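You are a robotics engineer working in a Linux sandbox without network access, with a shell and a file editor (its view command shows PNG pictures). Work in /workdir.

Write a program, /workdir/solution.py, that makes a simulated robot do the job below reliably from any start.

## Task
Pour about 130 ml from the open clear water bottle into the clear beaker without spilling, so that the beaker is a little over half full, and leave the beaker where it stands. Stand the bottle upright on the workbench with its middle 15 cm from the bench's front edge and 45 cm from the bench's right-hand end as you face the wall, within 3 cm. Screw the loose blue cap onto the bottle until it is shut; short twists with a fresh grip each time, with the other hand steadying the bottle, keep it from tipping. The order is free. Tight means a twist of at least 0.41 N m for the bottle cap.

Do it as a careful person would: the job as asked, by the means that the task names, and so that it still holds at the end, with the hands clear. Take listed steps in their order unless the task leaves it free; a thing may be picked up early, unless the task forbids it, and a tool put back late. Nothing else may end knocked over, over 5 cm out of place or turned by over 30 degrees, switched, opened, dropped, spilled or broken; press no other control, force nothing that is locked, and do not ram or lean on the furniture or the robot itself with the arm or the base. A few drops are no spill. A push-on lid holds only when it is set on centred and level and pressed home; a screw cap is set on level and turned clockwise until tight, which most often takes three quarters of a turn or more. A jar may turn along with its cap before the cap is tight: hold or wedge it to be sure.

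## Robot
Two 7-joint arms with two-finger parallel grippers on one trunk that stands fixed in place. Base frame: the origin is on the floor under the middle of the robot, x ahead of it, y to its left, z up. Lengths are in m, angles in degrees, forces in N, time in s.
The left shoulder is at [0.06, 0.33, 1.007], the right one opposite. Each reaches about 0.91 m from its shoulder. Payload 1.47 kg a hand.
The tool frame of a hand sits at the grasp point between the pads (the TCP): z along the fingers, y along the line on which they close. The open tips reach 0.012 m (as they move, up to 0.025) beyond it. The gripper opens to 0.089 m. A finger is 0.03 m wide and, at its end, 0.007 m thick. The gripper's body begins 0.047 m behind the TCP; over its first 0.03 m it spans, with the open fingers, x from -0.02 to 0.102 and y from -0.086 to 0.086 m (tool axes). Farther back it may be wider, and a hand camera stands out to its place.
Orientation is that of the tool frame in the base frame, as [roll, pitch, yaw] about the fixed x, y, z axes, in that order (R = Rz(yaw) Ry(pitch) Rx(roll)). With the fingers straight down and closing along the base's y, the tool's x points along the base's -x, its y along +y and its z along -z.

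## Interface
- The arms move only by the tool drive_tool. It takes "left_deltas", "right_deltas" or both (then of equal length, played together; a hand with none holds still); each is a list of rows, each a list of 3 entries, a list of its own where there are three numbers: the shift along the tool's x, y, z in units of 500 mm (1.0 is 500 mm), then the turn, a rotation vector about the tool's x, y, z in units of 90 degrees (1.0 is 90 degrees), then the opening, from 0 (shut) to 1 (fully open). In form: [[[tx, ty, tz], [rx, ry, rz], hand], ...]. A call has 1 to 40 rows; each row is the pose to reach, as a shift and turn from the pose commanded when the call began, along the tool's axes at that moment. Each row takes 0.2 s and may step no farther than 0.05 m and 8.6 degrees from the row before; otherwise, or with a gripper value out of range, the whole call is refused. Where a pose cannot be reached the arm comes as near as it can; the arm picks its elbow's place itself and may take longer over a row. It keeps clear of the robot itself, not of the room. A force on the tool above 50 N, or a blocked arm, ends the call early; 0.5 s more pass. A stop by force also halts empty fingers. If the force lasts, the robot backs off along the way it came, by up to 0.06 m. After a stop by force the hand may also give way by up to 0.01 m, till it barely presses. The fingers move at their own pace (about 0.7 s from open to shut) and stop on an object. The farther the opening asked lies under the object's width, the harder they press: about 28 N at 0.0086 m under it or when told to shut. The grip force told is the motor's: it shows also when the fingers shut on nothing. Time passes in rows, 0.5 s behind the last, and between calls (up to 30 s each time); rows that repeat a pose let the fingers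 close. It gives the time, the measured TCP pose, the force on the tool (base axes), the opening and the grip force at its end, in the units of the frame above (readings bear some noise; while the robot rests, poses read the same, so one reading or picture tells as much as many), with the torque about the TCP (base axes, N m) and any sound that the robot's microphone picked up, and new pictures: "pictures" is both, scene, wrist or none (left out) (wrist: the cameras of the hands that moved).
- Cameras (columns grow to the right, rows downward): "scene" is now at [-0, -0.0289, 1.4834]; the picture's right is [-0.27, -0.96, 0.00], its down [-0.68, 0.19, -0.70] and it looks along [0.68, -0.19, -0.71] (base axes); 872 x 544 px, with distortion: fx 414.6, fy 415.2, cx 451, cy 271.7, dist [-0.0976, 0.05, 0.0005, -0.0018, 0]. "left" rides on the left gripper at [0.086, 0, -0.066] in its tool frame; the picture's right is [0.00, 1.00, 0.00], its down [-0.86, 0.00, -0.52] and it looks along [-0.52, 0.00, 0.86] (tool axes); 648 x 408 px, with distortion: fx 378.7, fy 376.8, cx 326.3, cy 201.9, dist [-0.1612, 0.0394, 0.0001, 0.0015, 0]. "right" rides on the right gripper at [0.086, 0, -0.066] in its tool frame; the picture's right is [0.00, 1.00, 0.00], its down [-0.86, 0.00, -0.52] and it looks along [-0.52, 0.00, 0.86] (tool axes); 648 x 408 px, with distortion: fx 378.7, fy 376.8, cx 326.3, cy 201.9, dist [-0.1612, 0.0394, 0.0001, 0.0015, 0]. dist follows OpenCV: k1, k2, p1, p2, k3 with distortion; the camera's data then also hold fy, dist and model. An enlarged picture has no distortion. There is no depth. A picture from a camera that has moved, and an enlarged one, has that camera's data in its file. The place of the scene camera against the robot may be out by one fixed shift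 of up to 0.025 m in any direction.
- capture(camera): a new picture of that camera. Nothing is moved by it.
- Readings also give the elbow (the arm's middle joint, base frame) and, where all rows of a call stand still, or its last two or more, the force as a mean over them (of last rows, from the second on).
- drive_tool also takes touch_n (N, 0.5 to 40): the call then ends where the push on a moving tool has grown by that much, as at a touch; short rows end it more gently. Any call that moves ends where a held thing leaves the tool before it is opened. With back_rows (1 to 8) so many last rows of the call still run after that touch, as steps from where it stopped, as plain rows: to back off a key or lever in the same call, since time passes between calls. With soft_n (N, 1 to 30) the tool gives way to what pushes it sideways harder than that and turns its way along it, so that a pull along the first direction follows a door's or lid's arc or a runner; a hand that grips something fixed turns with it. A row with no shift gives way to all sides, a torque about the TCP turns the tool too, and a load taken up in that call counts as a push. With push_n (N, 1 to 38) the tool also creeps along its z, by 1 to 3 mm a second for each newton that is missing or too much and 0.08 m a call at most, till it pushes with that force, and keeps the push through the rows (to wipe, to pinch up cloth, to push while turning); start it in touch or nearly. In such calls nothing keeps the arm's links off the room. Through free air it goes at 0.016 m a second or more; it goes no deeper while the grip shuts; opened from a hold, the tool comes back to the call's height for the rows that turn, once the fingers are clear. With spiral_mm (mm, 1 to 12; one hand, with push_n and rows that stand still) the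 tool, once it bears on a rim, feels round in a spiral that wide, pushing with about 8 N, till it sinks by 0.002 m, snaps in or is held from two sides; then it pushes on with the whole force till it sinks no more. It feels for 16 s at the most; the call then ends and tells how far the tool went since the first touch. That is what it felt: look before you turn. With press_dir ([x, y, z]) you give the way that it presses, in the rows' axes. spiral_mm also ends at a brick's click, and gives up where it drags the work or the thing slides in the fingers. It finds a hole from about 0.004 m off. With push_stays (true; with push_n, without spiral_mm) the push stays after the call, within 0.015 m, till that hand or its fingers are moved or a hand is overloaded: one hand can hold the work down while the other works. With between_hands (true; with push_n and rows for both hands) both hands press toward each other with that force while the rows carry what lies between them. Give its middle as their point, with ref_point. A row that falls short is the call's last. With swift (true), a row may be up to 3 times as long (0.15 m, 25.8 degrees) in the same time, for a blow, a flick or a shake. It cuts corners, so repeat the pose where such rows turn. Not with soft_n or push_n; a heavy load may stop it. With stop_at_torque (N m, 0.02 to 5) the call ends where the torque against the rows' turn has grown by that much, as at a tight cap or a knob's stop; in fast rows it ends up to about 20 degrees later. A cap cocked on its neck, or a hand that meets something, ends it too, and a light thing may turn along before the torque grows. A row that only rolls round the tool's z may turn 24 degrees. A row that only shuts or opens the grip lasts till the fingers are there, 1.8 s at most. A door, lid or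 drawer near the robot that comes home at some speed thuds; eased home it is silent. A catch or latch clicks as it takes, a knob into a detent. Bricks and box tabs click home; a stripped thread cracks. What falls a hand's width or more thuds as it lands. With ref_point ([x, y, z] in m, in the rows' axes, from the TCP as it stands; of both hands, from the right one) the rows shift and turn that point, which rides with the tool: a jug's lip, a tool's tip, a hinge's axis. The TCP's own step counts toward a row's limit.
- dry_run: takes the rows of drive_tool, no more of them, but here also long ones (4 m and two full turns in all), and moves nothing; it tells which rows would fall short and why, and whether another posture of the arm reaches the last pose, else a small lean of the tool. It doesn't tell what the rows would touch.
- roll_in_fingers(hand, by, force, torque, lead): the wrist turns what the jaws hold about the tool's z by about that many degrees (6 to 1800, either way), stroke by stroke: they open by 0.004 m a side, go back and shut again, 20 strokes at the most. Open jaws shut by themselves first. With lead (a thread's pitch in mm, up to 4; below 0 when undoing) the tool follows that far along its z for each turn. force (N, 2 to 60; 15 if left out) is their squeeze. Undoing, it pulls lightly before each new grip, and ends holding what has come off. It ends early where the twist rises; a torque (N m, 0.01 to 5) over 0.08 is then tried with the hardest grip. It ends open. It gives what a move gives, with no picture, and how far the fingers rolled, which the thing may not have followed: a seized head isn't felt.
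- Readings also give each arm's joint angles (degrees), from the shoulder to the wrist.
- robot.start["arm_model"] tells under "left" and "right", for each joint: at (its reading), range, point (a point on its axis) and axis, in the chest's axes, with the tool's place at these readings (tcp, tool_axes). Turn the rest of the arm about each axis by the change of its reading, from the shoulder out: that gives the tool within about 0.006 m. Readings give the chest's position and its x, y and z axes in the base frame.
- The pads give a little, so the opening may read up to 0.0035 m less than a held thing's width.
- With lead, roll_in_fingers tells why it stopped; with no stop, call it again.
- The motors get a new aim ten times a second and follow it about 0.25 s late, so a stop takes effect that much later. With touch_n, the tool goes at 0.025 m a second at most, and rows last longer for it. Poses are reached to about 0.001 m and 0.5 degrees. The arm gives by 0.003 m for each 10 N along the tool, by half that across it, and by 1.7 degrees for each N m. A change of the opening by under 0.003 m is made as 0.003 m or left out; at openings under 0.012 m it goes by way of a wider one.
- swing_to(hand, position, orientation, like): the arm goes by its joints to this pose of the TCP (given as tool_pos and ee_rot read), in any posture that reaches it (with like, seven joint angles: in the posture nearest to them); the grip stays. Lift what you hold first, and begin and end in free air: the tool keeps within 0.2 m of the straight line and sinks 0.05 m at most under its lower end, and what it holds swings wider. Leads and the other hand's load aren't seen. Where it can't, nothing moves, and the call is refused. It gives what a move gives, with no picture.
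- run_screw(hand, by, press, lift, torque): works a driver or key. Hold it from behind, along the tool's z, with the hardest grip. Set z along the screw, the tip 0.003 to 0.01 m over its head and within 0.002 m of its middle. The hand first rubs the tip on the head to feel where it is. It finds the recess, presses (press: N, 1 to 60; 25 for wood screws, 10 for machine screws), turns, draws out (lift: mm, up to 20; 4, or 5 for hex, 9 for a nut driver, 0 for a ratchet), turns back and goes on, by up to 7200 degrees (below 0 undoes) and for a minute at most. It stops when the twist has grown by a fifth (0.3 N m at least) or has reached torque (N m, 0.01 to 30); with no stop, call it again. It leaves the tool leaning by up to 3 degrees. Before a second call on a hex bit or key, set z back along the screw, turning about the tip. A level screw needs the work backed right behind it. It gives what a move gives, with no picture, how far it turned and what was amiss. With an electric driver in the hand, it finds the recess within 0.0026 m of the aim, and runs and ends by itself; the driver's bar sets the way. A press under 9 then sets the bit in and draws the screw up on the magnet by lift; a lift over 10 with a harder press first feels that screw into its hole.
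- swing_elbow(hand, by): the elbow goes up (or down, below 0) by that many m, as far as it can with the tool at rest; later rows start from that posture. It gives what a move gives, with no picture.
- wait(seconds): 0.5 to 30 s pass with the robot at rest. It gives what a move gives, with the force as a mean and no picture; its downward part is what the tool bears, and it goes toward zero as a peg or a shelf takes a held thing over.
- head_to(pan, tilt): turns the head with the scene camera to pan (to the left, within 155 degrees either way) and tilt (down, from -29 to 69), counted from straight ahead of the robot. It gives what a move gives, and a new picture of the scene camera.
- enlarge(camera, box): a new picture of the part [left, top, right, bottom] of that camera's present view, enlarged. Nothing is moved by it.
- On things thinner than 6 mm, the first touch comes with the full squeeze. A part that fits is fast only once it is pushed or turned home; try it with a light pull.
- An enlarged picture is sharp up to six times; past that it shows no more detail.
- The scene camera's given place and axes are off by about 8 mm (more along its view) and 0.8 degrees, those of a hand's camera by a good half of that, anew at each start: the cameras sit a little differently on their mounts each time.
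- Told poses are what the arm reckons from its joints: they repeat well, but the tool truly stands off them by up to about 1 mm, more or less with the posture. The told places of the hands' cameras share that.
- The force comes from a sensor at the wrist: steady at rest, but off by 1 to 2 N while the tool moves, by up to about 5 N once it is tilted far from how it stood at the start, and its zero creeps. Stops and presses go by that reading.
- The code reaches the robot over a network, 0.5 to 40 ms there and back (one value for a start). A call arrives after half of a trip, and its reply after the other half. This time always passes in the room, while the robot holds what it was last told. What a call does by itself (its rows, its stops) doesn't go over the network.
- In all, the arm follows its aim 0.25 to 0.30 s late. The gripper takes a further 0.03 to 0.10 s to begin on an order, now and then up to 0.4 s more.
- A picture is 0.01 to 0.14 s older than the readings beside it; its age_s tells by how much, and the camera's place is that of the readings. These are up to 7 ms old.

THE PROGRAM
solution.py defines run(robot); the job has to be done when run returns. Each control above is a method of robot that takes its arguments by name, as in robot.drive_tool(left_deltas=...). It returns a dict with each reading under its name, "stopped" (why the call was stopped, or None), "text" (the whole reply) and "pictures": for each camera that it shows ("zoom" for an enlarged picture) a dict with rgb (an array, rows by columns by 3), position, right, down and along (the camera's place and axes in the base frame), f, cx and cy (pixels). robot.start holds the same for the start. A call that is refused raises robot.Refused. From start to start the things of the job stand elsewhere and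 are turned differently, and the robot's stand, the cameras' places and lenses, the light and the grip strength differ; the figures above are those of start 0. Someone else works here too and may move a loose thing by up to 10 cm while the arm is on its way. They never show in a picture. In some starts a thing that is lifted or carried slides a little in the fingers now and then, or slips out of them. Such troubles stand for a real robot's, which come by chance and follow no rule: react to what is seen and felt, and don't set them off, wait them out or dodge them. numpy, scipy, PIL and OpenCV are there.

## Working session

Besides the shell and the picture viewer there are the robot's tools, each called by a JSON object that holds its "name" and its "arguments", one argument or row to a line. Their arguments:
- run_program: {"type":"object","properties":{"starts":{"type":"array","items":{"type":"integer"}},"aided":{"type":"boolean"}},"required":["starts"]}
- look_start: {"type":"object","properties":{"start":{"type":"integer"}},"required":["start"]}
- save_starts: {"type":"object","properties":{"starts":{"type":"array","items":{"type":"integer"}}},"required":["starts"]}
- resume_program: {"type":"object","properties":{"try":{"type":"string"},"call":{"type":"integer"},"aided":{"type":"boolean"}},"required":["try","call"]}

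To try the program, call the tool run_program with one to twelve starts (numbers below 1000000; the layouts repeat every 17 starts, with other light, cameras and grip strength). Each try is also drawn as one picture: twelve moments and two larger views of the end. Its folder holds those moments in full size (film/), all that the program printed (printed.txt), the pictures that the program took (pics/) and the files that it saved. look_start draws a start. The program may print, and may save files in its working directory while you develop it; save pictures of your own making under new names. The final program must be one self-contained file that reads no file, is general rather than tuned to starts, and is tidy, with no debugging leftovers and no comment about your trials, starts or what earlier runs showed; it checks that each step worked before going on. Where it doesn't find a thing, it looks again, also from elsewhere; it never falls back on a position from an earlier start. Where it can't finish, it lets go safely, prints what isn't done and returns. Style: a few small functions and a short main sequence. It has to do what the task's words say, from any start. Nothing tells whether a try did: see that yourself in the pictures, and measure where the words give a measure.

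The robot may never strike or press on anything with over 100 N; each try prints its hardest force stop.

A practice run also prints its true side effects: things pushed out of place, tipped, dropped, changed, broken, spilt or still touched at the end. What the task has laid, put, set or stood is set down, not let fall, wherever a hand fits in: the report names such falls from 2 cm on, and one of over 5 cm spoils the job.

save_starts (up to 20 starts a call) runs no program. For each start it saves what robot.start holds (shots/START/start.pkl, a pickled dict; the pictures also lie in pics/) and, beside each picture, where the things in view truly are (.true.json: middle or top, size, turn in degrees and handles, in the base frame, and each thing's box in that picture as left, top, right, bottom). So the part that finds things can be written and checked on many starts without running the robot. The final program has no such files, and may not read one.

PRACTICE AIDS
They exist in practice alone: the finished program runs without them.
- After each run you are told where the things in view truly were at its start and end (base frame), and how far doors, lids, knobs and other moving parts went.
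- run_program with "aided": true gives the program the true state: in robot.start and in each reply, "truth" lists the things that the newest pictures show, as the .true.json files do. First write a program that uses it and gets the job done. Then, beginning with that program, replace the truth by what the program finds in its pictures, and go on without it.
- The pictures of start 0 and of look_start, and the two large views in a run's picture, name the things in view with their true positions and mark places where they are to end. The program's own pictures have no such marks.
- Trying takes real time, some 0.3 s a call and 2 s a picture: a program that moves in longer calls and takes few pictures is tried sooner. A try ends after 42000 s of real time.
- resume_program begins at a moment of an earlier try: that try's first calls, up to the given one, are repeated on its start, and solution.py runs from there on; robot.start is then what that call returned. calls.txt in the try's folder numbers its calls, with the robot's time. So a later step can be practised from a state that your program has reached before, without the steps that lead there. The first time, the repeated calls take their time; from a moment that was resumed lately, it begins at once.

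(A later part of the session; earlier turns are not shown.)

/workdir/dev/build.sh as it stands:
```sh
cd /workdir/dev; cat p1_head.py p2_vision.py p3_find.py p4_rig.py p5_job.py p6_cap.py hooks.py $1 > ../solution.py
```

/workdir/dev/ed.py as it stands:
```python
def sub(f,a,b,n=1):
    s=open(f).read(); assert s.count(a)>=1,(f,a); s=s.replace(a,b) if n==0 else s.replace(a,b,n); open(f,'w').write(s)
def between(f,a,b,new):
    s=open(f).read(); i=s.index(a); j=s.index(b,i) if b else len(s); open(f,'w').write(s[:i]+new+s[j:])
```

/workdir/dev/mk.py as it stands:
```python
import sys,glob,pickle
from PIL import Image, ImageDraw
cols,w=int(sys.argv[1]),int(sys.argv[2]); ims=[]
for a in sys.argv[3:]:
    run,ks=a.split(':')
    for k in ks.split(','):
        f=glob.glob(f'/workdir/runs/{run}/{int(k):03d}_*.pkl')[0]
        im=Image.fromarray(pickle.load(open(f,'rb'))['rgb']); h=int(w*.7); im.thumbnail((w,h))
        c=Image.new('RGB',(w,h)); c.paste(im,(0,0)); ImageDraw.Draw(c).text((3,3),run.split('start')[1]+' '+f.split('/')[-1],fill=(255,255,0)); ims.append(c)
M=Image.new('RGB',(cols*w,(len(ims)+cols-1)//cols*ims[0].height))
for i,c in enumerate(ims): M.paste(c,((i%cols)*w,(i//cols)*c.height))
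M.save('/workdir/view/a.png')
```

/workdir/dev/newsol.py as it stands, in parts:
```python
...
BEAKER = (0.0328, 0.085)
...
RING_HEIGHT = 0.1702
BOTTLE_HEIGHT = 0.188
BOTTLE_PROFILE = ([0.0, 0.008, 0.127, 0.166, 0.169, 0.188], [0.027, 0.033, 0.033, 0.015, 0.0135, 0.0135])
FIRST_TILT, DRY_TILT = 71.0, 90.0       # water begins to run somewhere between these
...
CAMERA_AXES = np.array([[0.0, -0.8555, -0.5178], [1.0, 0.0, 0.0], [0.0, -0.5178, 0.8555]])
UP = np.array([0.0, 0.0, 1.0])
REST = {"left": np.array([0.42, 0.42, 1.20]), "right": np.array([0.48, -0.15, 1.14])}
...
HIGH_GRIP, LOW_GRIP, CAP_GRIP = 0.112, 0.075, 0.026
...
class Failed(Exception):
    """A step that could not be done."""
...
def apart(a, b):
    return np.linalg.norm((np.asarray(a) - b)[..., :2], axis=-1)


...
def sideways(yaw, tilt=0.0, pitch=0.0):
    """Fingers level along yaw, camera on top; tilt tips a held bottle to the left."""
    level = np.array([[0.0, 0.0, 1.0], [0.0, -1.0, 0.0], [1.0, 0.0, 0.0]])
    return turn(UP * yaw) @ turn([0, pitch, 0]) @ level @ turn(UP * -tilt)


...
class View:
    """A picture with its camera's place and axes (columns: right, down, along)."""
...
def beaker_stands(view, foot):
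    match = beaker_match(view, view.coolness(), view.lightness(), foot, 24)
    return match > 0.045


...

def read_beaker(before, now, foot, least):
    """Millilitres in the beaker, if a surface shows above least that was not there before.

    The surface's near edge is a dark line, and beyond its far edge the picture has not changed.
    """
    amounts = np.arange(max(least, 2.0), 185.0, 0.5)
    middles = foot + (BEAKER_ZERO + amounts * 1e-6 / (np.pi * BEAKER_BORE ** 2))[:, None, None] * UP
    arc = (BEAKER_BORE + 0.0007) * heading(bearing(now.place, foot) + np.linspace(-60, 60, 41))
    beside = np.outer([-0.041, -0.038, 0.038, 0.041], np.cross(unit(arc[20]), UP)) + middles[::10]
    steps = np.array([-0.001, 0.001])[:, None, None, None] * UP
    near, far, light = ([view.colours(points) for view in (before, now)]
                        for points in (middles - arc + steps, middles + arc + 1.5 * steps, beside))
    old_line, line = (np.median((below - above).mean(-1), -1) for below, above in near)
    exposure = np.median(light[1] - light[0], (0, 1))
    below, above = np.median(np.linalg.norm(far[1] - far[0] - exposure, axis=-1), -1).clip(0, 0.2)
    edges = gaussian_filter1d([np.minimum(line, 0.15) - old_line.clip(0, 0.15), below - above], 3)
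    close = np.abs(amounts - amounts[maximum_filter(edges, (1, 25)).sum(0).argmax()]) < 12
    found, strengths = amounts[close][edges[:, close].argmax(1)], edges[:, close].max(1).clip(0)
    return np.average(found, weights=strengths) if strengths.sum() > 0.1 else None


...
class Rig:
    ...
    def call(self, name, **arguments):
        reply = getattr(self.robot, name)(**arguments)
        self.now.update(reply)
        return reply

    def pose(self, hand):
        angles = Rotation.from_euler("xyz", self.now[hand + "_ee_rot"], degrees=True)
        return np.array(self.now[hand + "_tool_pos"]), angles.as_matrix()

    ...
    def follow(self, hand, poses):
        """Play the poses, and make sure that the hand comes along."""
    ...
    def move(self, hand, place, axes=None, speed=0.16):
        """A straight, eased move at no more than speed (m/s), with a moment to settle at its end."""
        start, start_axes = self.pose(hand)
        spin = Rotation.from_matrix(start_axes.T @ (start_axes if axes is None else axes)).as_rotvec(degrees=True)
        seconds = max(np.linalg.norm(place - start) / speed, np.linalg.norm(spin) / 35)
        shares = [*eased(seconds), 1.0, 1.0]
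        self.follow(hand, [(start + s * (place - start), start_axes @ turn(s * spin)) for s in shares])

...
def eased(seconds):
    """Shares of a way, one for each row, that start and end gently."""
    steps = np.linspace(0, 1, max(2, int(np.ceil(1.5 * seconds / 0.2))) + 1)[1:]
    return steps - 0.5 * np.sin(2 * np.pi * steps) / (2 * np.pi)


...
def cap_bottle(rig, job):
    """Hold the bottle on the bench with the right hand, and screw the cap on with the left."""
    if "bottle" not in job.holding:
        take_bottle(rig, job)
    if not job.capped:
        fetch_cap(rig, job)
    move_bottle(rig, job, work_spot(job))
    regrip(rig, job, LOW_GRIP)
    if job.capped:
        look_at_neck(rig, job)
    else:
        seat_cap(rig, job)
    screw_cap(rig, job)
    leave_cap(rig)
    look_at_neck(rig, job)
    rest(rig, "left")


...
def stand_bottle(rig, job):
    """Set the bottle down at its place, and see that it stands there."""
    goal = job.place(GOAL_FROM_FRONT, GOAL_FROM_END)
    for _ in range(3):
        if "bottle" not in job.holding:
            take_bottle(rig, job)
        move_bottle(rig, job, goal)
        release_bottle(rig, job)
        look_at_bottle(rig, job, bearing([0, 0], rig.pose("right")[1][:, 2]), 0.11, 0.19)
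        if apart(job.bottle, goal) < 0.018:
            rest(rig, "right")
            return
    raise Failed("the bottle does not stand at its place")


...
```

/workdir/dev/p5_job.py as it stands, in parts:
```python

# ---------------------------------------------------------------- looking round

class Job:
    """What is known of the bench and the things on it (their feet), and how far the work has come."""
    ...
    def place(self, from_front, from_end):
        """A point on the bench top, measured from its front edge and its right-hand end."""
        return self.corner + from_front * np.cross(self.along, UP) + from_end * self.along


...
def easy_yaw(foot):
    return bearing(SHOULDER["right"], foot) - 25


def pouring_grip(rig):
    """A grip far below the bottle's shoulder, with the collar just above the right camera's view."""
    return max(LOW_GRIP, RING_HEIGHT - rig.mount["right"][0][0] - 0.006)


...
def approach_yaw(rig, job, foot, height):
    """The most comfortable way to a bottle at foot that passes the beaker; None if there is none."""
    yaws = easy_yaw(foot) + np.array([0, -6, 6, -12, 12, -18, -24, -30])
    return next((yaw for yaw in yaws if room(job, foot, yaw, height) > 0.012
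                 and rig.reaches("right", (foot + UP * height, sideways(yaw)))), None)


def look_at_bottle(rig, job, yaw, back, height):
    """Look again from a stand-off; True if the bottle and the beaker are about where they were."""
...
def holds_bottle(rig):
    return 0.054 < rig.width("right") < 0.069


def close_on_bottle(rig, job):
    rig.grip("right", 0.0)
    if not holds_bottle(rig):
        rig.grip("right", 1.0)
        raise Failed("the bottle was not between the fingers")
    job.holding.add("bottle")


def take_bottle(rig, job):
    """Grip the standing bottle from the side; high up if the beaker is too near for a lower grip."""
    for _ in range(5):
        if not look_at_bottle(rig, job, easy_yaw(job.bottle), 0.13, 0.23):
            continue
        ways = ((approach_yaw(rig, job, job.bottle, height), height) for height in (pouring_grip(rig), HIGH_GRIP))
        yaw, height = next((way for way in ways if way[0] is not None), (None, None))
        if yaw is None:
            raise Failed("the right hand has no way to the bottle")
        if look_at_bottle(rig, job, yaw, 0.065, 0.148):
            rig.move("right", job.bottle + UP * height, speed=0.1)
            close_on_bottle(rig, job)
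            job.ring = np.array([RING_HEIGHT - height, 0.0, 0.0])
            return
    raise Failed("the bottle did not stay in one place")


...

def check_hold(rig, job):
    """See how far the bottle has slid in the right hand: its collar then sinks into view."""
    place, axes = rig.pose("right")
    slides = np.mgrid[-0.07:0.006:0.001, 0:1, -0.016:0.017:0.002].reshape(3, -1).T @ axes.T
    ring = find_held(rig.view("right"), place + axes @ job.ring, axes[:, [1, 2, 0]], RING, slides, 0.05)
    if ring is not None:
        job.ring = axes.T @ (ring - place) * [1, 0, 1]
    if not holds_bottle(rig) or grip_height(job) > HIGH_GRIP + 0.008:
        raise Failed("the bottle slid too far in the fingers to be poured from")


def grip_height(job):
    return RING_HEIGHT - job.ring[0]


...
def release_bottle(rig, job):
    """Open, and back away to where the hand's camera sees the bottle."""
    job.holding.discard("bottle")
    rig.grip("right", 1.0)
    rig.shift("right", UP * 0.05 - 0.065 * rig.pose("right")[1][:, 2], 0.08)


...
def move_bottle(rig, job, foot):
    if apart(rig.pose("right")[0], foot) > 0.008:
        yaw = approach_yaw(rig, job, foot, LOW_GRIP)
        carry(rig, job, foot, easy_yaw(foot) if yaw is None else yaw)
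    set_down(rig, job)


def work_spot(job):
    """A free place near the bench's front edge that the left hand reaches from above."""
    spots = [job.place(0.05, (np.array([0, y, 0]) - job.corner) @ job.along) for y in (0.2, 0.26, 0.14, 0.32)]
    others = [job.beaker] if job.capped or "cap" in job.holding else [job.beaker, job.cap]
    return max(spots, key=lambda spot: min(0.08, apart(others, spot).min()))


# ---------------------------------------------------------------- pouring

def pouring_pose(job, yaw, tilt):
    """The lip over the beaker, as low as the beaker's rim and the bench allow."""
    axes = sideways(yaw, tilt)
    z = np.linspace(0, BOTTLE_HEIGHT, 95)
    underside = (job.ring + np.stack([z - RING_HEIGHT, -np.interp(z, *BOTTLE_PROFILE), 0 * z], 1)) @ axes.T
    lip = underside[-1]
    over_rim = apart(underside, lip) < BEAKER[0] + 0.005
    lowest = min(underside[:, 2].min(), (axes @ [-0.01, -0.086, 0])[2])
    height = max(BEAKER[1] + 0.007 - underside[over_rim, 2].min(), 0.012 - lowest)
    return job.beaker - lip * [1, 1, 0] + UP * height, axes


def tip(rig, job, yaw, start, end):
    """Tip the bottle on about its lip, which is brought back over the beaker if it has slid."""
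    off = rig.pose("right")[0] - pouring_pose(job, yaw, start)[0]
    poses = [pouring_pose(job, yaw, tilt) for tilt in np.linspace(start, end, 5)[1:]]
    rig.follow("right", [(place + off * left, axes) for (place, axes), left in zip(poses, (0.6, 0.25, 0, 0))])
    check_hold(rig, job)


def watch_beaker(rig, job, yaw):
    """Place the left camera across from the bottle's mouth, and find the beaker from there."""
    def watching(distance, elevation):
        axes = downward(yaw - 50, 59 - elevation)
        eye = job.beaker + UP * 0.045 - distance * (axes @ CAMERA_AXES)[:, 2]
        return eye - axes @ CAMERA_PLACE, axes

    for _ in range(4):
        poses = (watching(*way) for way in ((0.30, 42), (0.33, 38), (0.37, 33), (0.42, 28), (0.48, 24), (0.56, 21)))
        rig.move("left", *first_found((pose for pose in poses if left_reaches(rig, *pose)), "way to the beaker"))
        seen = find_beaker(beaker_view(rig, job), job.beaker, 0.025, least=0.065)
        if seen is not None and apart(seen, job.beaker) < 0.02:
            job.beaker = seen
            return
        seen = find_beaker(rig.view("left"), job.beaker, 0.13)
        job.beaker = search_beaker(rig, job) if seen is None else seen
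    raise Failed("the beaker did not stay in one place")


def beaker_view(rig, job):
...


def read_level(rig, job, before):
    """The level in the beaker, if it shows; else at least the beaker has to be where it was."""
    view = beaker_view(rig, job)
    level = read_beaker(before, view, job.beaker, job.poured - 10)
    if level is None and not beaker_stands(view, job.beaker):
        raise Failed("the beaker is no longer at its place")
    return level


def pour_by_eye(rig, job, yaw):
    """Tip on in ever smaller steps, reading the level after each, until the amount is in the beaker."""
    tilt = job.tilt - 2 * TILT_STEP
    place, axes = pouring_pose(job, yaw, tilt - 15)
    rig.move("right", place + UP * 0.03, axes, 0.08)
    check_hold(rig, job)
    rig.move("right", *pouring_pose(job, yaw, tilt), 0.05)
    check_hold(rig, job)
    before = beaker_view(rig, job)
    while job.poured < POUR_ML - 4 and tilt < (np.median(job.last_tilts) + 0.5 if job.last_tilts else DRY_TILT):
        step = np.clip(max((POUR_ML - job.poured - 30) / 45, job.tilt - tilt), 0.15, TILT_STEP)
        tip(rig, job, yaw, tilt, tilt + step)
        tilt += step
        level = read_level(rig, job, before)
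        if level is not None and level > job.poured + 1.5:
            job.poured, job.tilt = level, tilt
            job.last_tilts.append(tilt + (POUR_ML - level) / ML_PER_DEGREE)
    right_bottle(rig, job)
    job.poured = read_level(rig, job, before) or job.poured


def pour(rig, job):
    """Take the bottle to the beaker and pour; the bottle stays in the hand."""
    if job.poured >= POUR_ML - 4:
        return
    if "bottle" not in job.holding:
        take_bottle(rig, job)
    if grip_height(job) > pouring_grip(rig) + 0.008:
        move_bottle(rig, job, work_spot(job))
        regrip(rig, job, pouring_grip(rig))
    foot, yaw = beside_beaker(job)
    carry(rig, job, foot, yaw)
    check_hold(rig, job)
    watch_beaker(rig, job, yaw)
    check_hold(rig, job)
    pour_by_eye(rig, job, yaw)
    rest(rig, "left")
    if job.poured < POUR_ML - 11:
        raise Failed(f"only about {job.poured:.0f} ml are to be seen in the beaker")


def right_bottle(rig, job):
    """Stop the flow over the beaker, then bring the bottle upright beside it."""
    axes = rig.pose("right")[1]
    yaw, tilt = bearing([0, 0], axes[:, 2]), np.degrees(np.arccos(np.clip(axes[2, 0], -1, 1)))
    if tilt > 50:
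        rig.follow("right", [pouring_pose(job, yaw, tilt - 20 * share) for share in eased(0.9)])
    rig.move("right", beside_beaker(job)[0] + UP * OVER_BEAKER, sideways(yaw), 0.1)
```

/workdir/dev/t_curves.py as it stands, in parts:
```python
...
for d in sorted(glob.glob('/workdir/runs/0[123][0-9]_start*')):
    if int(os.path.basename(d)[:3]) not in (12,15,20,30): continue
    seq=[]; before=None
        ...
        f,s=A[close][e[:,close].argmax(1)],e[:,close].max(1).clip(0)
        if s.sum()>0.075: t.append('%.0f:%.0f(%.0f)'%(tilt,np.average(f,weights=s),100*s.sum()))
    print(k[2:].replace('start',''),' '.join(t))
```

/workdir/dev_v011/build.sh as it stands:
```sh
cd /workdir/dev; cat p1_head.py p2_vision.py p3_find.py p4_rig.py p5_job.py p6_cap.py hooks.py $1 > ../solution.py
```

```bash
cd /workdir/dev; python - <<'EOF'
from ed import *
f='p3_find.py'
sub(f,'def read_beaker(before, now, foot, least):','def read_beaker(before, now, foot):')
sub(f,'if a surface shows above least that was not there before.','if a surface shows that was not there before.')
sub(f,'np.arange(max(least, 2.0), 185.0, 0.5)','np.arange(2.0, 185.0, 0.5)')
sub(f,'strengths.sum() > 0.1 else','strengths.sum() > 0.13 else')
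f='p5_job.py'
between(f,'def close_on_bottle(','def check_hold(','''def take_bottle(rig, job, wanted=LOW_GRIP):
    """Grip the standing bottle from the side at the wanted height; high up if the beaker is too near."""
    for _ in range(5):
        if not look_at_bottle(rig, job, easy_yaw(job.bottle), 0.13, 0.23):
            continue
        ways = ((approach_yaw(rig, job, job.bottle, height), height) for height in (wanted, HIGH_GRIP))
        yaw, height = next((way for way in ways if way[0] is not None), (None, None))
        if yaw is None:
            raise Failed("the right hand has no way to the bottle")
        if look_at_bottle(rig, job, yaw, 0.065, 0.148):
            rig.move("right", job.bottle + UP * height, speed=0.1)
            rig.grip("right", 0.0)
            if not holds_bottle(rig):
                rig.grip("right", 1.0)
                raise Failed("the bottle was not between the fingers")
            job.holding.add("bottle")
            job.ring = np.array([RING_HEIGHT - height, 0.0, 0.0])
            return
    raise Failed("the bottle did not stay in one place")


''')
sub(f,'HIGH_GRIP + 0.008','HIGH_GRIP + 0.003')
between(f,'def work_spot(','# ------','''def work_spot(job):
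    """A free place near the bench's front edge that the left hand reaches from above."""
    def clearance(spot):
        cap_away = job.capped or "cap" in job.holding
        return min(0.08, apart(job.beaker, spot) - 0.08, np.inf if cap_away else apart(job.cap, spot))

    ways = ((np.array([0, y, 0]) - job.corner) @ job.along for y in (0.2, 0.26, 0.14, 0.32))
    return max((job.place(0.05, from_end) for from_end in ways), key=clearance)


def regrip(rig, job, height):
    """Stand the bottle at the work spot and take a fresh grip on it."""
    move_bottle(rig, job, work_spot(job))
    release_bottle(rig, job)
    take_bottle(rig, job, height)
    if grip_height(job) > height + 0.001:
        raise Failed("the beaker leaves no room for a low grip")


''')
between(f,'def pouring_pose(','def watch_beaker(','''def pouring_pose(job, yaw, tilt):
    """The lip over the beaker, as low as keeps the bottle and the lower finger off the beaker and the bench."""
    axes = sideways(yaw, tilt)
    z = np.linspace(0, BOTTLE_HEIGHT, 95)
    bottle = job.ring + np.stack([z - RING_HEIGHT, -np.interp(z, *BOTTLE_PROFILE), 0 * z], 1)
    underside = np.vstack([LOWER_FINGER, bottle]) @ axes.T
    lip = underside[-1]
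    beyond_rim = np.maximum(apart(underside, lip) - BEAKER[0] - 0.005, 0)
    floor = np.maximum(BEAKER[1] + 0.007 - 4 * beyond_rim, 0.012)
    return job.beaker - lip * [1, 1, 0] + UP * np.max(floor - underside[:, 2]), axes


def tip(rig, job, yaw, start, end, rows=4):
    """Tip the bottle about its lip, which is brought back over the beaker if it has slid."""
    off = rig.pose("right")[0] - pouring_pose(job, yaw, start)[0]
    poses = [pouring_pose(job, yaw, tilt) for tilt in np.linspace(start, end, rows + 1)[1:]]
    rig.follow("right", [(place + off * max(0, 0.6 - 0.35 * row), axes) for row, (place, axes) in enumerate(poses)])


''')
between(f,'def read_level(','def pour_by_eye(','''def read_level(rig, job, before):
    """The level in the beaker, if it shows; one that is far from the last has to be seen twice."""
    expected = job.poured
    for _ in range(3):
        view = beaker_view(rig, job)
        level = read_beaker(before, view, job.beaker)
        if level is None and not beaker_stands(view, job.beaker):
            raise Failed("the beaker is no longer at its place")
        if level is None or -10 < level - expected < 35:
            return level
        expected = level
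        rig.call("wait", seconds=1)
    return None


''')
sub(f,'''        tilt += step
        level = read_level(rig, job, before)
        if level is not None and level > job.poured + 1.5:''','''        tilt += step
        check_hold(rig, job)
        level = read_level(rig, job, before)
        if level is not None and abs(level - job.poured) > 1.5:''')
sub(f,'''        take_bottle(rig, job)
    if grip_height(job) > pouring_grip(rig) + 0.008:
        move_bottle(rig, job, work_spot(job))
''','''        take_bottle(rig, job, pouring_grip(rig))
    if grip_height(job) > pouring_grip(rig) + 0.008:
''')
sub(f,'''    if tilt > 50:
        rig.follow("right", [pouring_pose(job, yaw, tilt - 20 * share) for share in eased(0.9)])
''','''    if tilt > FIRST_TILT - 5:
        tip(rig, job, yaw, tilt, tilt - 20, 7)
''')
sub('p1_head.py','''UP = np.array''','''LOWER_FINGER = np.array([[0.015, -0.042, 0.0], [0.02, -0.074, -0.04], [-0.01, -0.086, -0.05]])
UP = np.array''')
f='p6_cap.py'
sub(f,'''    move_bottle(rig, job, work_spot(job))
    regrip(rig, job, LOW_GRIP)''','''    regrip(rig, job, LOW_GRIP)''')
sub(f,'goal) < 0.018','goal) < 0.015')
EOF
cat p[0-9]_*.py > newsol.py; awk 'length>120' newsol.py; grep -n "close_on_bottle\|eased(" newsol.py; cat > t_pose.py <<'EOF'
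import numpy as np, newsol as S, final_b as O
j=S.Job(); j.beaker=np.array([0,0,0.]); 
for grip,dz in ((.075,0),(.085,0),(.095,0),(.105,-.006),(.115,0),(.115,-.013),(.14,-.013)):
    j.ring=np.array([S.RING_HEIGHT-grip,0,dz]); t=[]
    for tilt in (51,56,63,71,78,82,86,89):
        r=[]
        for M in (S,O):
            p,a=M.pouring_pose(j,0,tilt); r.append((p+a@(j.ring+[.0178,-.0135,0]))[2])
        t.append('%d:%.0f(%.0f)'%(tilt,1000*r[0],1000*r[1]))
    p0,a0=S.pouring_pose(j,0,56); p1,a1=S.pouring_pose(j,0,71); gap=1
    for s in np.linspace(0,1,30):
        pts=(p0+S.UP*.03)*(1-s)+p1*s+S.LOWER_FINGER@S.sideways(0,56+15*s).T
        gap=min(gap,np.hypot(np.maximum(S.apart(pts,j.beaker)-S.BEAKER[0],0),np.maximum(pts[:,2]-S.BEAKER[1],0)).min())
    print(grip,dz,' '.join(t),'chord gap %.0f'%(1000*gap))
EOF
python t_pose.py
```

```text
503:        shares = [*eased(seconds), 1.0, 1.0]
568:def eased(seconds):
0.075 0 51:147(147) 56:141(141) 63:132(132) 71:121(121) 78:110(110) 82:106(106) 86:104(104) 89:101(101) chord gap 26
0.085 0 51:151(147) 56:139(138) 63:128(128) 71:117(117) 78:110(110) 82:106(106) 86:104(104) 89:101(101) chord gap 20
0.095 0 51:160(147) 56:142(138) 63:127(126) 71:117(116) 78:110(110) 82:106(106) 86:104(104) 89:101(101) chord gap 15
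0.105 -0.006 51:179(147) 56:174(138) 63:148(126) 71:117(116) 78:110(110) 82:106(106) 86:104(104) 89:101(101) chord gap 11
0.115 0 51:163(147) 56:158(138) 63:143(126) 71:117(116) 78:110(110) 82:106(106) 86:104(104) 89:101(101) chord gap 9
0.115 -0.013 51:186(147) 56:172(138) 63:170(126) 71:155(116) 78:123(110) 82:106(106) 86:104(104) 89:101(101) chord gap 6
0.14 -0.013 51:185(147) 56:185(138) 63:168(126) 71:158(116) 78:157(110) 82:156(106) 86:154(104) 89:152(101) chord gap 7
```

```bash
cd /workdir/dev; sh build.sh; python -c "import ast;ast.parse(open('../solution.py').read())"
```

```text
(no output)
```

{"name": "run_program", "arguments": {
  "starts": [20432,3964,51022,110,65,7649]
}}

```text
start 20432: the program ran to its end; ended at 221 s after 141 calls; force stops 0; side effects: none; picture: runs/031_start20432/film.png
truly, at the start (base frame, m): water bottle middle [0.728, 0.005, 0.944], turned 170.0 degrees; beaker middle [0.633, -0.193, 0.893], turned 178.0 degrees; workbench middle [0.95, 0.65, 0.425], turned -90.0 degrees
truly, at the end (base frame, m): water bottle middle [0.708, 0.115, 0.944], turned 175.0 degrees; beaker middle [0.633, -0.193, 0.893], turned 178.0 degrees; workbench middle [0.95, 0.65, 0.425], turned -90.0 degrees
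truly, parts that move: solder spool turns from 0 (shut) to 360 (open) degrees: -0 at the start, -0 to -0 on the way, -0 at the end; temperature dial turns from -100 (shut) to 100 (open) degrees: 0 at the start, 0 to 0 on the way, 0 at the end; left bay's plus spring slides from 0 (shut) to 2 (open) mm: -0 at the start, -0 to -0 on the way, -0 at the end; right bay's plus spring slides from 0 (shut) to 2 (open) mm: -0 at the start, -0 to -0 on the way, -0 at the end; servo tester switch turns from -12 (shut) to 12 (open) degrees: -12 at the start, -12 to -12 on the way, -12 at the end; servo tester dial turns from -90 (shut) to 90 (open) degrees: 0 at the start, 0 to 0 on the way, 0 at the end; encoder knob turns from 0 (shut) to 360 (open) degrees: 0 at the start, 0 to 0 on the way, 0 at the end; station switch turns from -12 (shut) to 12 (open) degrees: -12 at the start, -12 to -12 on the way, -12 at the end
Done: about 130 ml poured, the cap tight and the bottle at its place.

start 3964: the program ran to its end; ended at 268 s after 165 calls; force stops 0; side effects: none; picture: runs/031_start3964/film.png
truly, at the start (base frame, m): water bottle middle [0.612, -0.022, 0.944], turned -17.0 degrees; beaker middle [0.608, -0.163, 0.893], turned -117.0 degrees; workbench middle [0.95, 0.6, 0.425], turned -90.0 degrees
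truly, at the end (base frame, m): water bottle middle [0.702, 0.059, 0.944], turned -9.0 degrees; beaker middle [0.608, -0.163, 0.893], turned -117.0 degrees; workbench middle [0.95, 0.6, 0.425], turned -90.0 degrees
truly, parts that move: solder spool turns from 0 (shut) to 360 (open) degrees: -0 at the start, -0 to -0 on the way, -0 at the end; right bay's plus spring slides from 0 (shut) to 2 (open) mm: -0 at the start, -0 to -0 on the way, -0 at the end; left bay's plus spring slides from 0 (shut) to 2 (open) mm: -0 at the start, -0 to -0 on the way, -0 at the end; servo tester switch turns from -12 (shut) to 12 (open) degrees: -12 at the start, -12 to -12 on the way, -12 at the end; servo tester dial turns from -90 (shut) to 90 (open) degrees: 0 at the start, 0 to 0 on the way, 0 at the end; station switch turns from -12 (shut) to 12 (open) degrees: -12 at the start, -12 to -12 on the way, -12 at the end
Done: about 131 ml poured, the cap tight and the bottle at its place.

start 51022: the program ran to its end; ended at 217 s after 141 calls; force stops 0; side effects: none; picture: runs/031_start51022/film.png
truly, at the start (base frame, m): water bottle middle [0.676, -0.047, 0.944], turned 179.0 degrees; beaker middle [0.679, -0.143, 0.893], turned -105.0 degrees; workbench middle [0.9, 0.65, 0.425], turned -90.0 degrees
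truly, at the end (base frame, m): water bottle middle [0.649, 0.113, 0.944], turned -153.0 degrees; beaker middle [0.679, -0.143, 0.893], turned -105.0 degrees; workbench middle [0.9, 0.65, 0.425], turned -90.0 degrees; bottle cap middle [0.649, 0.113, 1.034], turned -45.0 degrees
truly, parts that move: solder spool turns from 0 (shut) to 360 (open) degrees: -0 at the start, -0 to -0 on the way, -0 at the end; temperature dial turns from -100 (shut) to 100 (open) degrees: 0 at the start, 0 to 0 on the way, 0 at the end; right bay's plus spring slides from 0 (shut) to 2 (open) mm: -0 at the start, -0 to -0 on the way, -0 at the end; left bay's plus spring slides from 0 (shut) to 2 (open) mm: -0 at the start, -0 to -0 on the way, -0 at the end; servo tester switch turns from -12 (shut) to 12 (open) degrees: -12 at the start, -12 to -12 on the way, -12 at the end; servo tester dial turns from -90 (shut) to 90 (open) degrees: 0 at the start, 0 to 0 on the way, 0 at the end; station switch turns from -12 (shut) to 12 (open) degrees: -12 at the start, -12 to -12 on the way, -12 at the end
Done: about 128 ml poured, the cap tight and the bottle at its place.

start 110: the program ran to its end; ended at 315 s after 196 calls; force stops 0; side effects: none; picture: runs/031_start110/film.png
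truly, at the start (base frame, m): water bottle middle [0.711, 0.081, 0.944], turned -55.0 degrees; beaker middle [0.597, 0.008, 0.893], turned -131.0 degrees; workbench middle [0.95, 0.7, 0.425], turned -90.0 degrees
truly, at the end (base frame, m): water bottle middle [0.702, 0.161, 0.944], turned -38.0 degrees; beaker middle [0.597, 0.008, 0.893], turned -131.0 degrees; workbench middle [0.95, 0.7, 0.425], turned -90.0 degrees; bottle cap middle [0.702, 0.161, 1.033], turned -69.0 degrees
truly, parts that move: solder spool turns from 0 (shut) to 360 (open) degrees: -0 at the start, -0 to -0 on the way, -0 at the end; temperature dial turns from -100 (shut) to 100 (open) degrees: 0 at the start, 0 to 0 on the way, 0 at the end; station switch turns from -12 (shut) to 12 (open) degrees: -12 at the start, -12 to -12 on the way, -12 at the end; servo tester switch turns from -12 (shut) to 12 (open) degrees: -12 at the start, -12 to -12 on the way, -12 at the end; servo tester dial turns from -90 (shut) to 90 (open) degrees: 0 at the start, 0 to 0 on the way, 0 at the end; encoder knob turns from 0 (shut) to 360 (open) degrees: 0 at the start, 0 to 0 on the way, 0 at the end
Done: about 133 ml poured, the cap tight and the bottle at its place.

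start 65: the program ran to its end; ended at 215 s after 141 calls; force stops 0; side effects: none; picture: runs/031_start65/film.png
truly, at the start (base frame, m): water bottle middle [0.612, 0.031, 0.944], turned -126.0 degrees; beaker middle [0.583, -0.072, 0.893], turned 24.0 degrees; workbench middle [0.9, 0.7, 0.425], turned -90.0 degrees; bottle cap middle [0.64, 0.28, 0.858], turned -90.0 degrees
truly, at the end (base frame, m): water bottle middle [0.652, 0.166, 0.944], turned -90.0 degrees; beaker middle [0.583, -0.072, 0.893], turned 24.0 degrees; workbench middle [0.9, 0.7, 0.425], turned -90.0 degrees; bottle cap middle [0.652, 0.166, 1.034], turned -41.0 degrees
truly, parts that move: solder spool turns from 0 (shut) to 360 (open) degrees: -0 at the start, -0 to -0 on the way, -0 at the end; temperature dial turns from -100 (shut) to 100 (open) degrees: 0 at the start, 0 to 0 on the way, 0 at the end; servo tester switch turns from -12 (shut) to 12 (open) degrees: -12 at the start, -12 to -12 on the way, -12 at the end; servo tester dial turns from -90 (shut) to 90 (open) degrees: 0 at the start, 0 to 0 on the way, 0 at the end; encoder knob turns from 0 (shut) to 360 (open) degrees: 0 at the start, 0 to 0 on the way, 0 at the end; station switch turns from -12 (shut) to 12 (open) degrees: -12 at the start, -12 to -12 on the way, -12 at the end
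Done: about 130 ml poured, the cap tight and the bottle at its place.

start 7649: the program ran to its end; ended at 221 s after 141 calls; force stops 0; side effects: none; picture: runs/031_start7649/film.png
truly, at the start (base frame, m): water bottle middle [0.663, 0.074, 0.944], turned -43.0 degrees; beaker middle [0.633, -0.19, 0.893], turned -120.0 degrees; workbench middle [0.95, 0.7, 0.425], turned -90.0 degrees
truly, at the end (base frame, m): water bottle middle [0.705, 0.164, 0.944], turned -32.0 degrees; beaker middle [0.633, -0.19, 0.893], turned -120.0 degrees; workbench middle [0.95, 0.7, 0.425], turned -90.0 degrees; bottle cap middle [0.705, 0.164, 1.034], turned -37.0 degrees
truly, parts that move: solder spool turns from 0 (shut) to 360 (open) degrees: -0 at the start, -0 to -0 on the way, -0 at the end; left bay's plus spring slides from 0 (shut) to 2 (open) mm: -0 at the start, -0 to -0 on the way, -0 at the end; right bay's plus spring slides from 0 (shut) to 2 (open) mm: -0 at the start, -0 to -0 on the way, -0 at the end; servo tester switch turns from -12 (shut) to 12 (open) degrees: -12 at the start, -12 to -12 on the way, -12 at the end; servo tester dial turns from -90 (shut) to 90 (open) degrees: 0 at the start, 0 to 0 on the way, 0 at the end; encoder knob turns from 0 (shut) to 360 (open) degrees: 0 at the start, 0 to 0 on the way, 0 at the end; station switch turns from -12 (shut) to 12 (open) degrees: -12 at the start, -12 to -12 on the way, -12 at the end; temperature dial turns from -100 (shut) to 100 (open) degrees: 0 at the start, 0 to 0 on the way, 0 at the end
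Done: about 131 ml poured, the cap tight and the bottle at its place.
```

```bash
cd /workdir/runs; for s in 20432 3964 51022 110 65 7649; do echo == $s; grep "check_hold\|set_down\|ATTEMPT\|RAISED\|rolled\|take_bottle" 031_start$s/log.txt | awk '/check_hold/{match($0,/\[[^]]*\]/); k=substr($0,RSTART,3); if(k==p && $0!~/RAISED/) next; p=k} {print}' | cut -c1-125 | tr -s ' ' | sed 's/q\[.*//; s/None//'; grep "pour tilt" 031_start$s/log.txt | awk '$5!="None"{printf "%.0f ",$5}'; echo; done; a=""; for s in 20432 3964 51022 110 65 7649; do n=$(ls 031_start$s/*beaker_view.pkl | tail -8 | head -1 | xargs basename | cut -c1-3); m=$(ls 031_start$s/*beaker_view.pkl | tail -1 | xargs basename | cut -c1-3); e=$(ls 031_start$s/*_end.pkl | xargs basename | cut -c1-3); a="$a 031_start$s:$n,$m,$e"; done; python ../dev/mk.py 6 330 $a
```

```text
== 20432
#7 take_bottle  t31.6 [728.9 6. 925.2] 
#8 check_hold  [95.2 0. 0. ] tilt 0.0 t42.1 [ 582. -314.1 1089.1] 
#50 set_down  t126.6 [603.2 202.2 939.6] 
#52 take_bottle  t139.1 [604.8 202.6 925.3] 
rolled 264.0 4 the twist at the wrist rose to the torque asked for
#54 set_down  t203.4 [701.5 114.6 940.6] 
31 44 63 79 94 105 115 119 128 130 
== 3964
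#7 take_bottle  t31.1 [613.4 -21.8 924.8] 
#8 check_hold  [95.2 0. 0. ] tilt 0.0 t40.6 [ 567.5 -287.8 1089.3] 
#58 set_down  t152.6 [603. 197.1 932.6] 
#60 take_bottle  t165.8 [604.6 197.1 925.3] 
rolled 243.0 4 the twist at the wrist rose to the torque asked for
#62 set_down  t250.0 [703.3 59.2 925.1] 
53 65 74 90 102 110 116 123 126 129 131 
== 51022
#7 take_bottle  t31.7 [677.8 -47.9 936. ] 
#8 check_hold  [84.8 0. 0. ] tilt 0.0 t40.4 [ 641.2 -266.7 1090.5] 
#50 set_down  t123.4 [549.9 203.3 940.6] 
#52 take_bottle  t136.3 [547.5 202.6 925.3] 
rolled 256.0 4 the twist at the wrist rose to the torque asked for
#54 set_down  t199.5 [649.3 112.7 925.4] 
20 36 59 77 92 104 111 124 126 128 
== 110
#7 take_bottle  t32.5 [712.9 80.1 962.5] 
#7 set_down  t39.7 [603.7 198.4 983.1] 
#9 take_bottle  t52.2 [602.7 198. 925.5] 
#10 check_hold  [72.7 0. -2.4] tilt 0.0 t62.5 [ 597.5 -122.4 1089.9] 
#54 set_down  t140.3 [602.2 198.2 956.9] 
#56 take_bottle  t152.6 [605.2 200. 925. ] 
seat_cap RAISED Failed('the left hand was stopped in row 7 (left hand): the held thing left the tool; the commanded pose is n
ATTEMPT FAILED cap_bottle Failed('the left hand was stopped in row 7 (left hand): the held thing left the tool; the commanded
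#57 set_down  t167.9 [605.4 200. 925. ] 
#59 take_bottle  t188.6 [606.4 200.8 925. ] 
#61 set_down  t203.5 [606.5 200.8 924.9] 
#63 take_bottle  t215.8 [605.6 200.7 925.2] 
rolled 243.0 4 the twist at the wrist rose to the torque asked for
#65 set_down  t296.7 [702.9 160.5 925.2] 
18 37 58 78 97 106 117 125 127 131 133 
== 65
#7 take_bottle  t32.8 [614.1 30.4 929.9] 
#8 check_hold  [91.2 0. 0. ] tilt 0.0 t41.9 [ 562.3 -200.1 1090.1] 
#50 set_down  t120.8 [553. 201.4 938.3] 
#52 take_bottle  t134.0 [555.5 202.7 926. ] 
rolled 256.0 4 the twist at the wrist rose to the torque asked for
#54 set_down  t197.2 [653.2 165.8 923.4] 
23 40 57 77 95 107 118 123 129 130 
== 7649
#7 take_bottle  t33.4 [664. 73.2 932.9] 
#8 check_hold  [87.8 0. 0. ] tilt 0.0 t44.3 [ 586.9 -309.5 1090.9] 
#50 set_down  t126.3 [604.7 196.4 940.6] 
#52 take_bottle  t139.5 [607.9 197.6 925.4] 
rolled 243.0 4 the twist at the wrist rose to the torque asked for
#54 set_down  t203.0 [704.8 163. 932.1] 
17 17 35 55 75 94 104 115 119 127 131 
```

View /workdir/view/a.png

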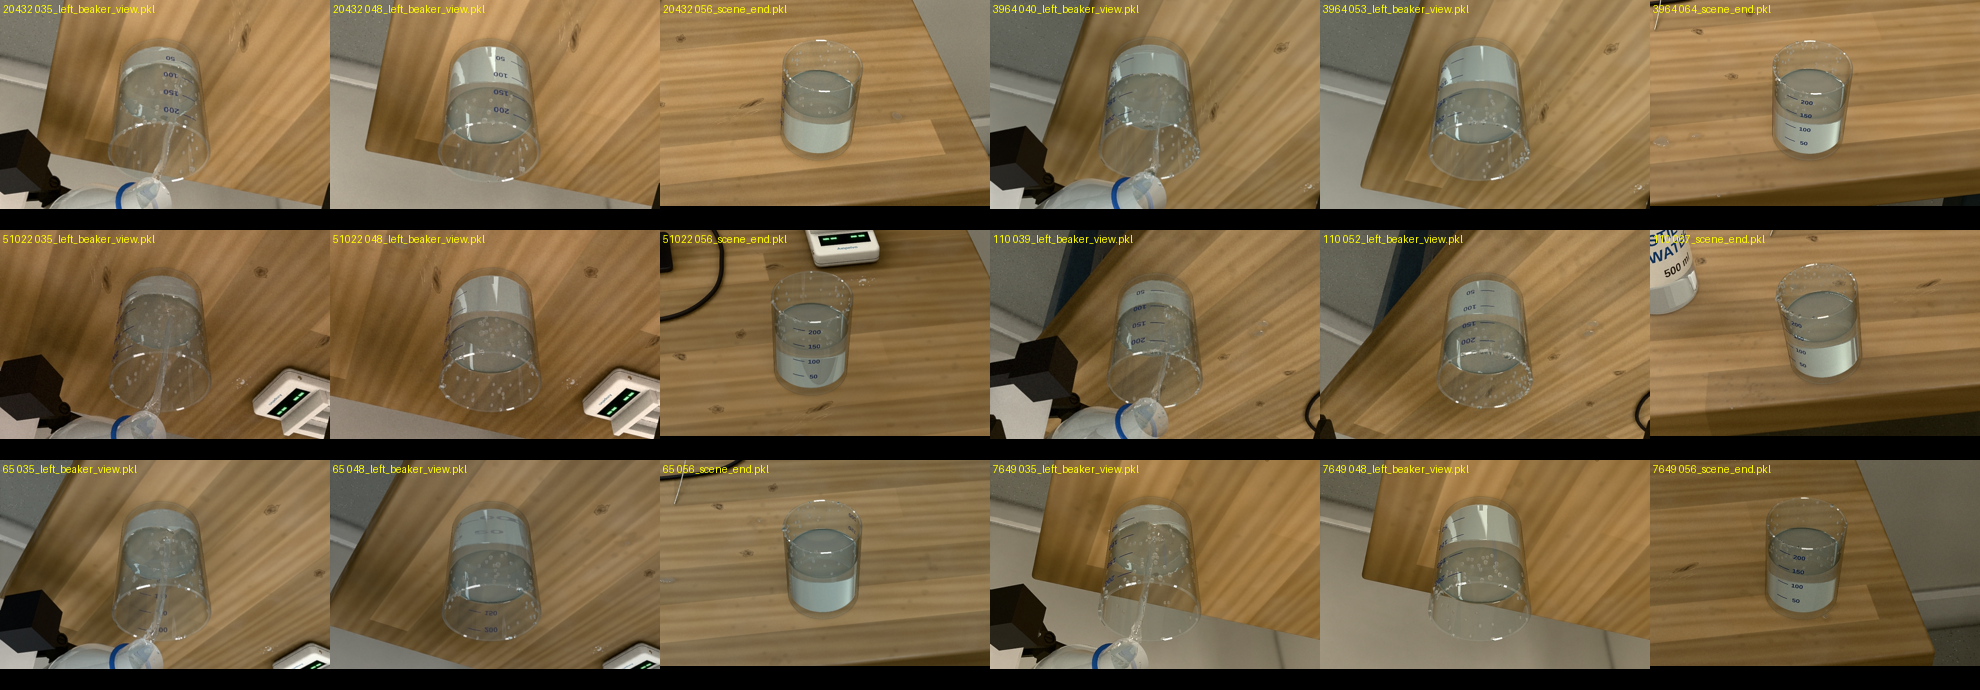

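```bash
cd /workdir/runs; grep "pour tilt\|read_beaker\|STOP\|RAISED\|beaker_stands" 031_start3964/log.txt | cut -c1-110 | tr -s ' ' | sed -n 13,50p; cd ../dev; sed -i 's/not in (12,15,20,30)/not in (31,)/' t_curves.py; sed -i 's/s.sum()>0.075/s.sum()>0.05/' t_curves.py; python t_curves.py; python mk.py 4 480 031_start3964:27,29,31,33,35,36,38,40
```

```text
#23 read_beaker None 
#23 beaker_stands True 
pour tilt 78.10 level None poured 0.0
#25 read_beaker None 
#25 beaker_stands True 
pour tilt 79.50 level None poured 0.0
#27 read_beaker None 
#27 beaker_stands True 
pour tilt 80.60 level None poured 0.0
#29 read_beaker None 
#29 beaker_stands True 
pour tilt 82.20 level None poured 0.0
#31 read_beaker None 
#31 beaker_stands True 
pour tilt 83.70 level None poured 0.0
#33 read_beaker 38.359 
#34 read_beaker 52.889 
pour tilt 85.20 level 52.889252754358665 poured 0.0
#36 read_beaker 64.818 
pour tilt 85.80 level 64.81810755484318 poured 52.9
#38 read_beaker 73.500 
pour tilt 86.80 level 73.5 poured 64.8
#40 read_beaker 89.752 
pour tilt 87.30 level 89.75200276422227 poured 73.5
#42 read_beaker 102.019 
pour tilt 87.90 level 102.019005992651 poured 89.8
#44 read_beaker 110.058 
pour tilt 87.80 level 110.05789241388796 poured 102.0
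#46 read_beaker 116.000 
pour tilt 87.80 level 116.0 poured 110.1
#48 read_beaker 122.718 
pour tilt 88.30 level 122.71831876392277 poured 116.0
#50 read_beaker 125.586 
pour tilt 88.30 level 125.58624918784231 poured 122.7
#52 read_beaker 129.363 
pour tilt 88.30 level 129.36288958710654 poured 125.6
#53 read_beaker 131.226 
pour tilt 0.50 level 131.22591153074669 poured 129.4
1_110 83:18(13) 85:37(15) 86:58(23) 88:78(28) 87:97(30) 88:106(27) 88:117(24) 88:125(16) 88:127(21) 89:131(17) 0:133(24)
1_20432 82:13(10) 84:31(13) 85:44(22) 86:63(25) 87:79(28) 87:94(30) 88:105(31) 88:115(28) 88:119(26) 88:128(25) 0:130(24)
1_3964 84:27(10) 85:38(17) 85:53(28) 86:65(27) 87:74(30) 87:90(30) 88:102(31) 88:110(28) 88:116(27) 88:123(25) 88:126(26) 88:129(28) 1:131(27)
1_51022 82:5(5) 84:20(17) 85:36(24) 86:59(27) 87:77(30) 88:92(30) 88:104(31) 89:111(31) 88:124(27) 88:126(31) 0:128(28)
1_65 82:13(5) 84:23(22) 85:40(28) 86:57(26) 87:77(26) 87:95(31) 88:107(30) 88:118(15) 88:123(23) 88:129(24) 0:130(23)
1_7649 82:17(16) 84:17(16) 85:35(27) 86:55(24) 87:75(31) 88:94(31) 88:104(29) 88:115(23) 88:119(25) 89:127(27) 0:131(26)
```

View /workdir/view/a.png

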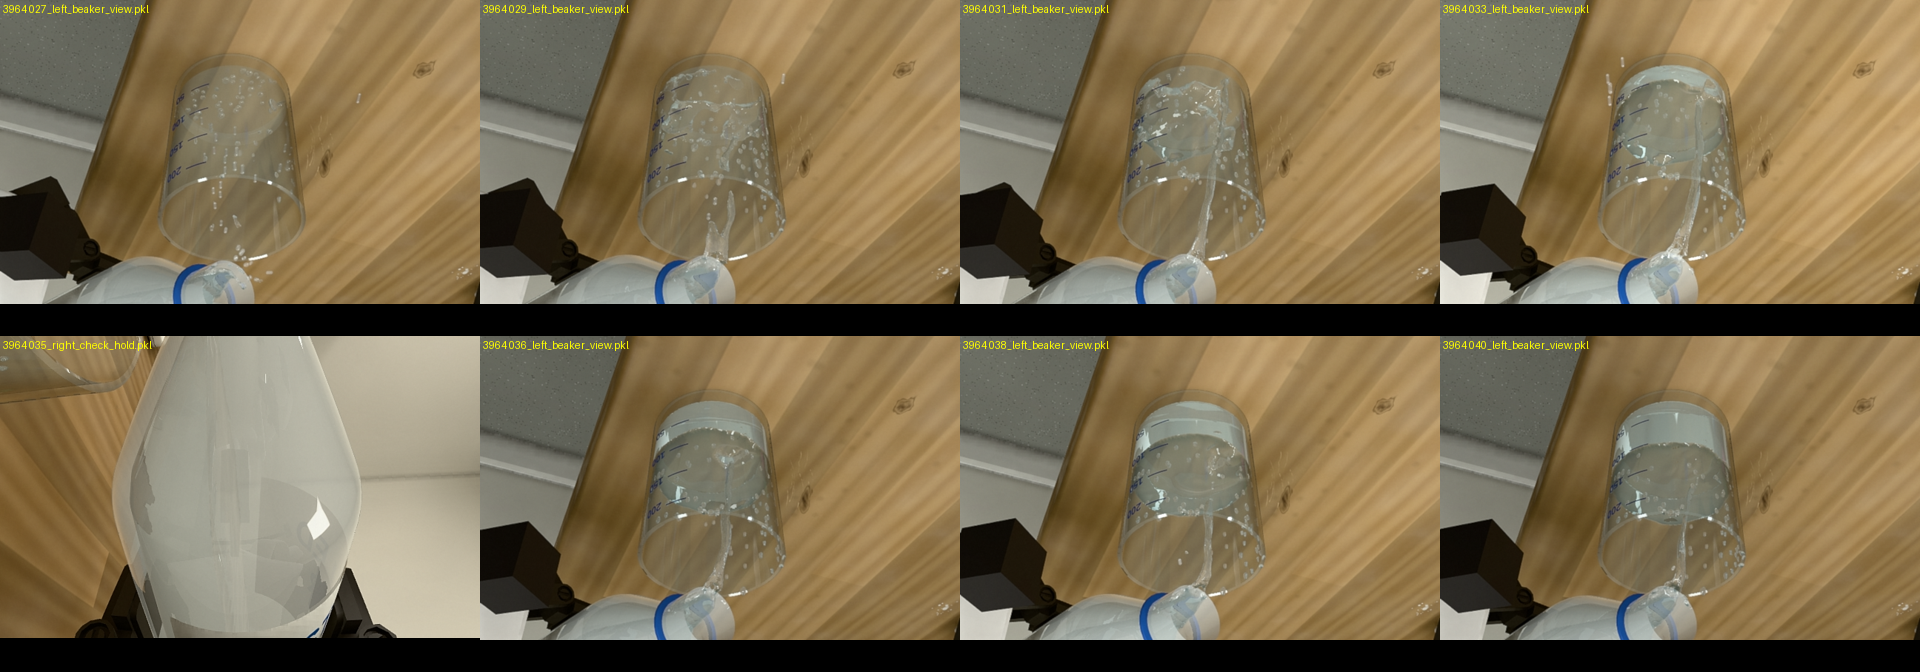

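```bash
cd /workdir/dev; cat > t_resume_read.py <<'EOF'
import sys,glob,pickle,os,numpy as np
import newsol as S
from scipy.spatial.transform import Rotation
def load(f):
    D=pickle.load(open(f,'rb')); v=S.View.__new__(S.View); v.__dict__.update(D); v.rgb=v.rgb.astype(np.float32)
    R=Rotation.from_euler('xyz',v.r['right_ee_rot'],degrees=True).as_matrix(); v.tilt=np.degrees(np.arccos(np.clip(R[2,0],-1,1))); return v
f=lambda x:'-' if x is None else '%.0f'%x
for d in sorted(glob.glob('/workdir/runs/031_start*')+glob.glob('/workdir/runs/020_start5[1-6]')):
    V=[load(g) for g in sorted(glob.glob(d+'/*_left_beaker_view.pkl'))]; V=V[[v.tilt>50 for v in V].index(True):]
    L=[S.read_beaker(V[0],v,v.job['beaker']) for v in V]; out=[]
    for target in (55,95,112):
        i=int(np.argmin([abs((l or 0)-target) for l in L]))
        out.append('from %s: '%f(L[i])+' '.join('%s/%s'%(f(S.read_beaker(V[i],v,v.job['beaker'])),f(l)) for v,l in zip(V[i+1:],L[i+1:])))
    print(os.path.basename(d),' | '.join(out),flush=True)
V=[load(g) for g in sorted(glob.glob('/workdir/runs/030_start20432/*_left_beaker_view.pkl'))][30:]
before=None; t=[]
for v in V:
    if before is None:
        if v.tilt>50: before=v
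        continue
    t.append(f(S.read_beaker(before,v,v.job['beaker'])))
    if v.tilt<50: print(' '.join(t)); t=[]; before=None
EOF
python t_resume_read.py
```

```text
020_start51 from 59: 80/80 95/94 102/103 112/112 121/122 123/122 126/125 132/132 136/136 | from 94: 103/103 112/112 121/122 123/122 125/125 132/132 136/136 | from 112: 122/122 122/122 125/125 132/132 136/136
020_start52 from 53: 77/77 94/94 106/106 111/111 122/122 125/125 130/130 134/134 | from 94: 106/106 111/111 123/122 125/125 130/130 134/134 | from 111: 122/122 125/125 130/130 134/134
020_start54 from 64: 80/80 94/96 105/107 115/114 123/122 127/125 128/127 132/131 | from 96: 106/107 114/114 123/122 127/125 128/127 132/131 | from 114: 122/122 126/125 128/127 131/131
020_start55 from 56: 74/74 94/95 107/108 113/113 121/121 123/123 129/129 134/134 | from 95: 107/108 113/113 121/121 123/123 129/129 134/134 | from 113: 120/121 123/123 128/129 134/134
020_start56 from 61: 81/82 97/97 105/104 114/114 122/121 127/128 129/128 | from 97: 109/104 114/114 122/121 128/128 129/128 | from 114: 122/121 128/128 129/128
031_start110 from 58: 79/78 97/97 106/106 118/117 126/125 128/127 132/131 134/133 | from 97: 107/106 117/117 127/125 128/127 132/131 134/133 | from 117: 127/125 129/127 133/131 134/133
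031_start20432 from 63: 79/79 94/94 105/105 114/115 119/119 128/128 131/130 | from 94: 105/105 115/115 119/119 128/128 130/130 | from 115: 122/119 128/128 130/130
031_start3964 from 53: 65/65 74/74 90/90 103/102 111/110 117/116 123/123 127/126 129/129 131/131 | from 90: 103/102 110/110 117/116 123/123 126/126 130/129 131/131 | from 110: 117/116 123/123 126/126 129/129 131/131
031_start51022 from 59: 76/77 91/92 104/104 111/111 124/124 126/126 129/128 | from 92: 104/104 111/111 124/124 126/126 129/128 | from 111: 125/124 126/126 129/128
031_start65 from 57: 76/77 96/95 107/107 118/118 124/123 129/129 131/130 | from 95: 107/107 118/118 124/123 129/129 131/130 | from 107: 118/118 124/123 129/129 131/130
031_start7649 from 55: 75/75 94/94 104/104 115/115 120/119 127/127 131/131 | from 94: 105/104 115/115 119/119 127/127 131/131 | from 115: 121/119 127/127 131/131
- - - - - - - - - - - 74 73 74 75 76 79 81
- - - - - - - - - - - - - - - 80 81 82 -
- - - - - - - - 83 - -
- - - - - - - 76 77 78 -
- - - - - - - - - - -
- - - - - - - - - 84 -
```

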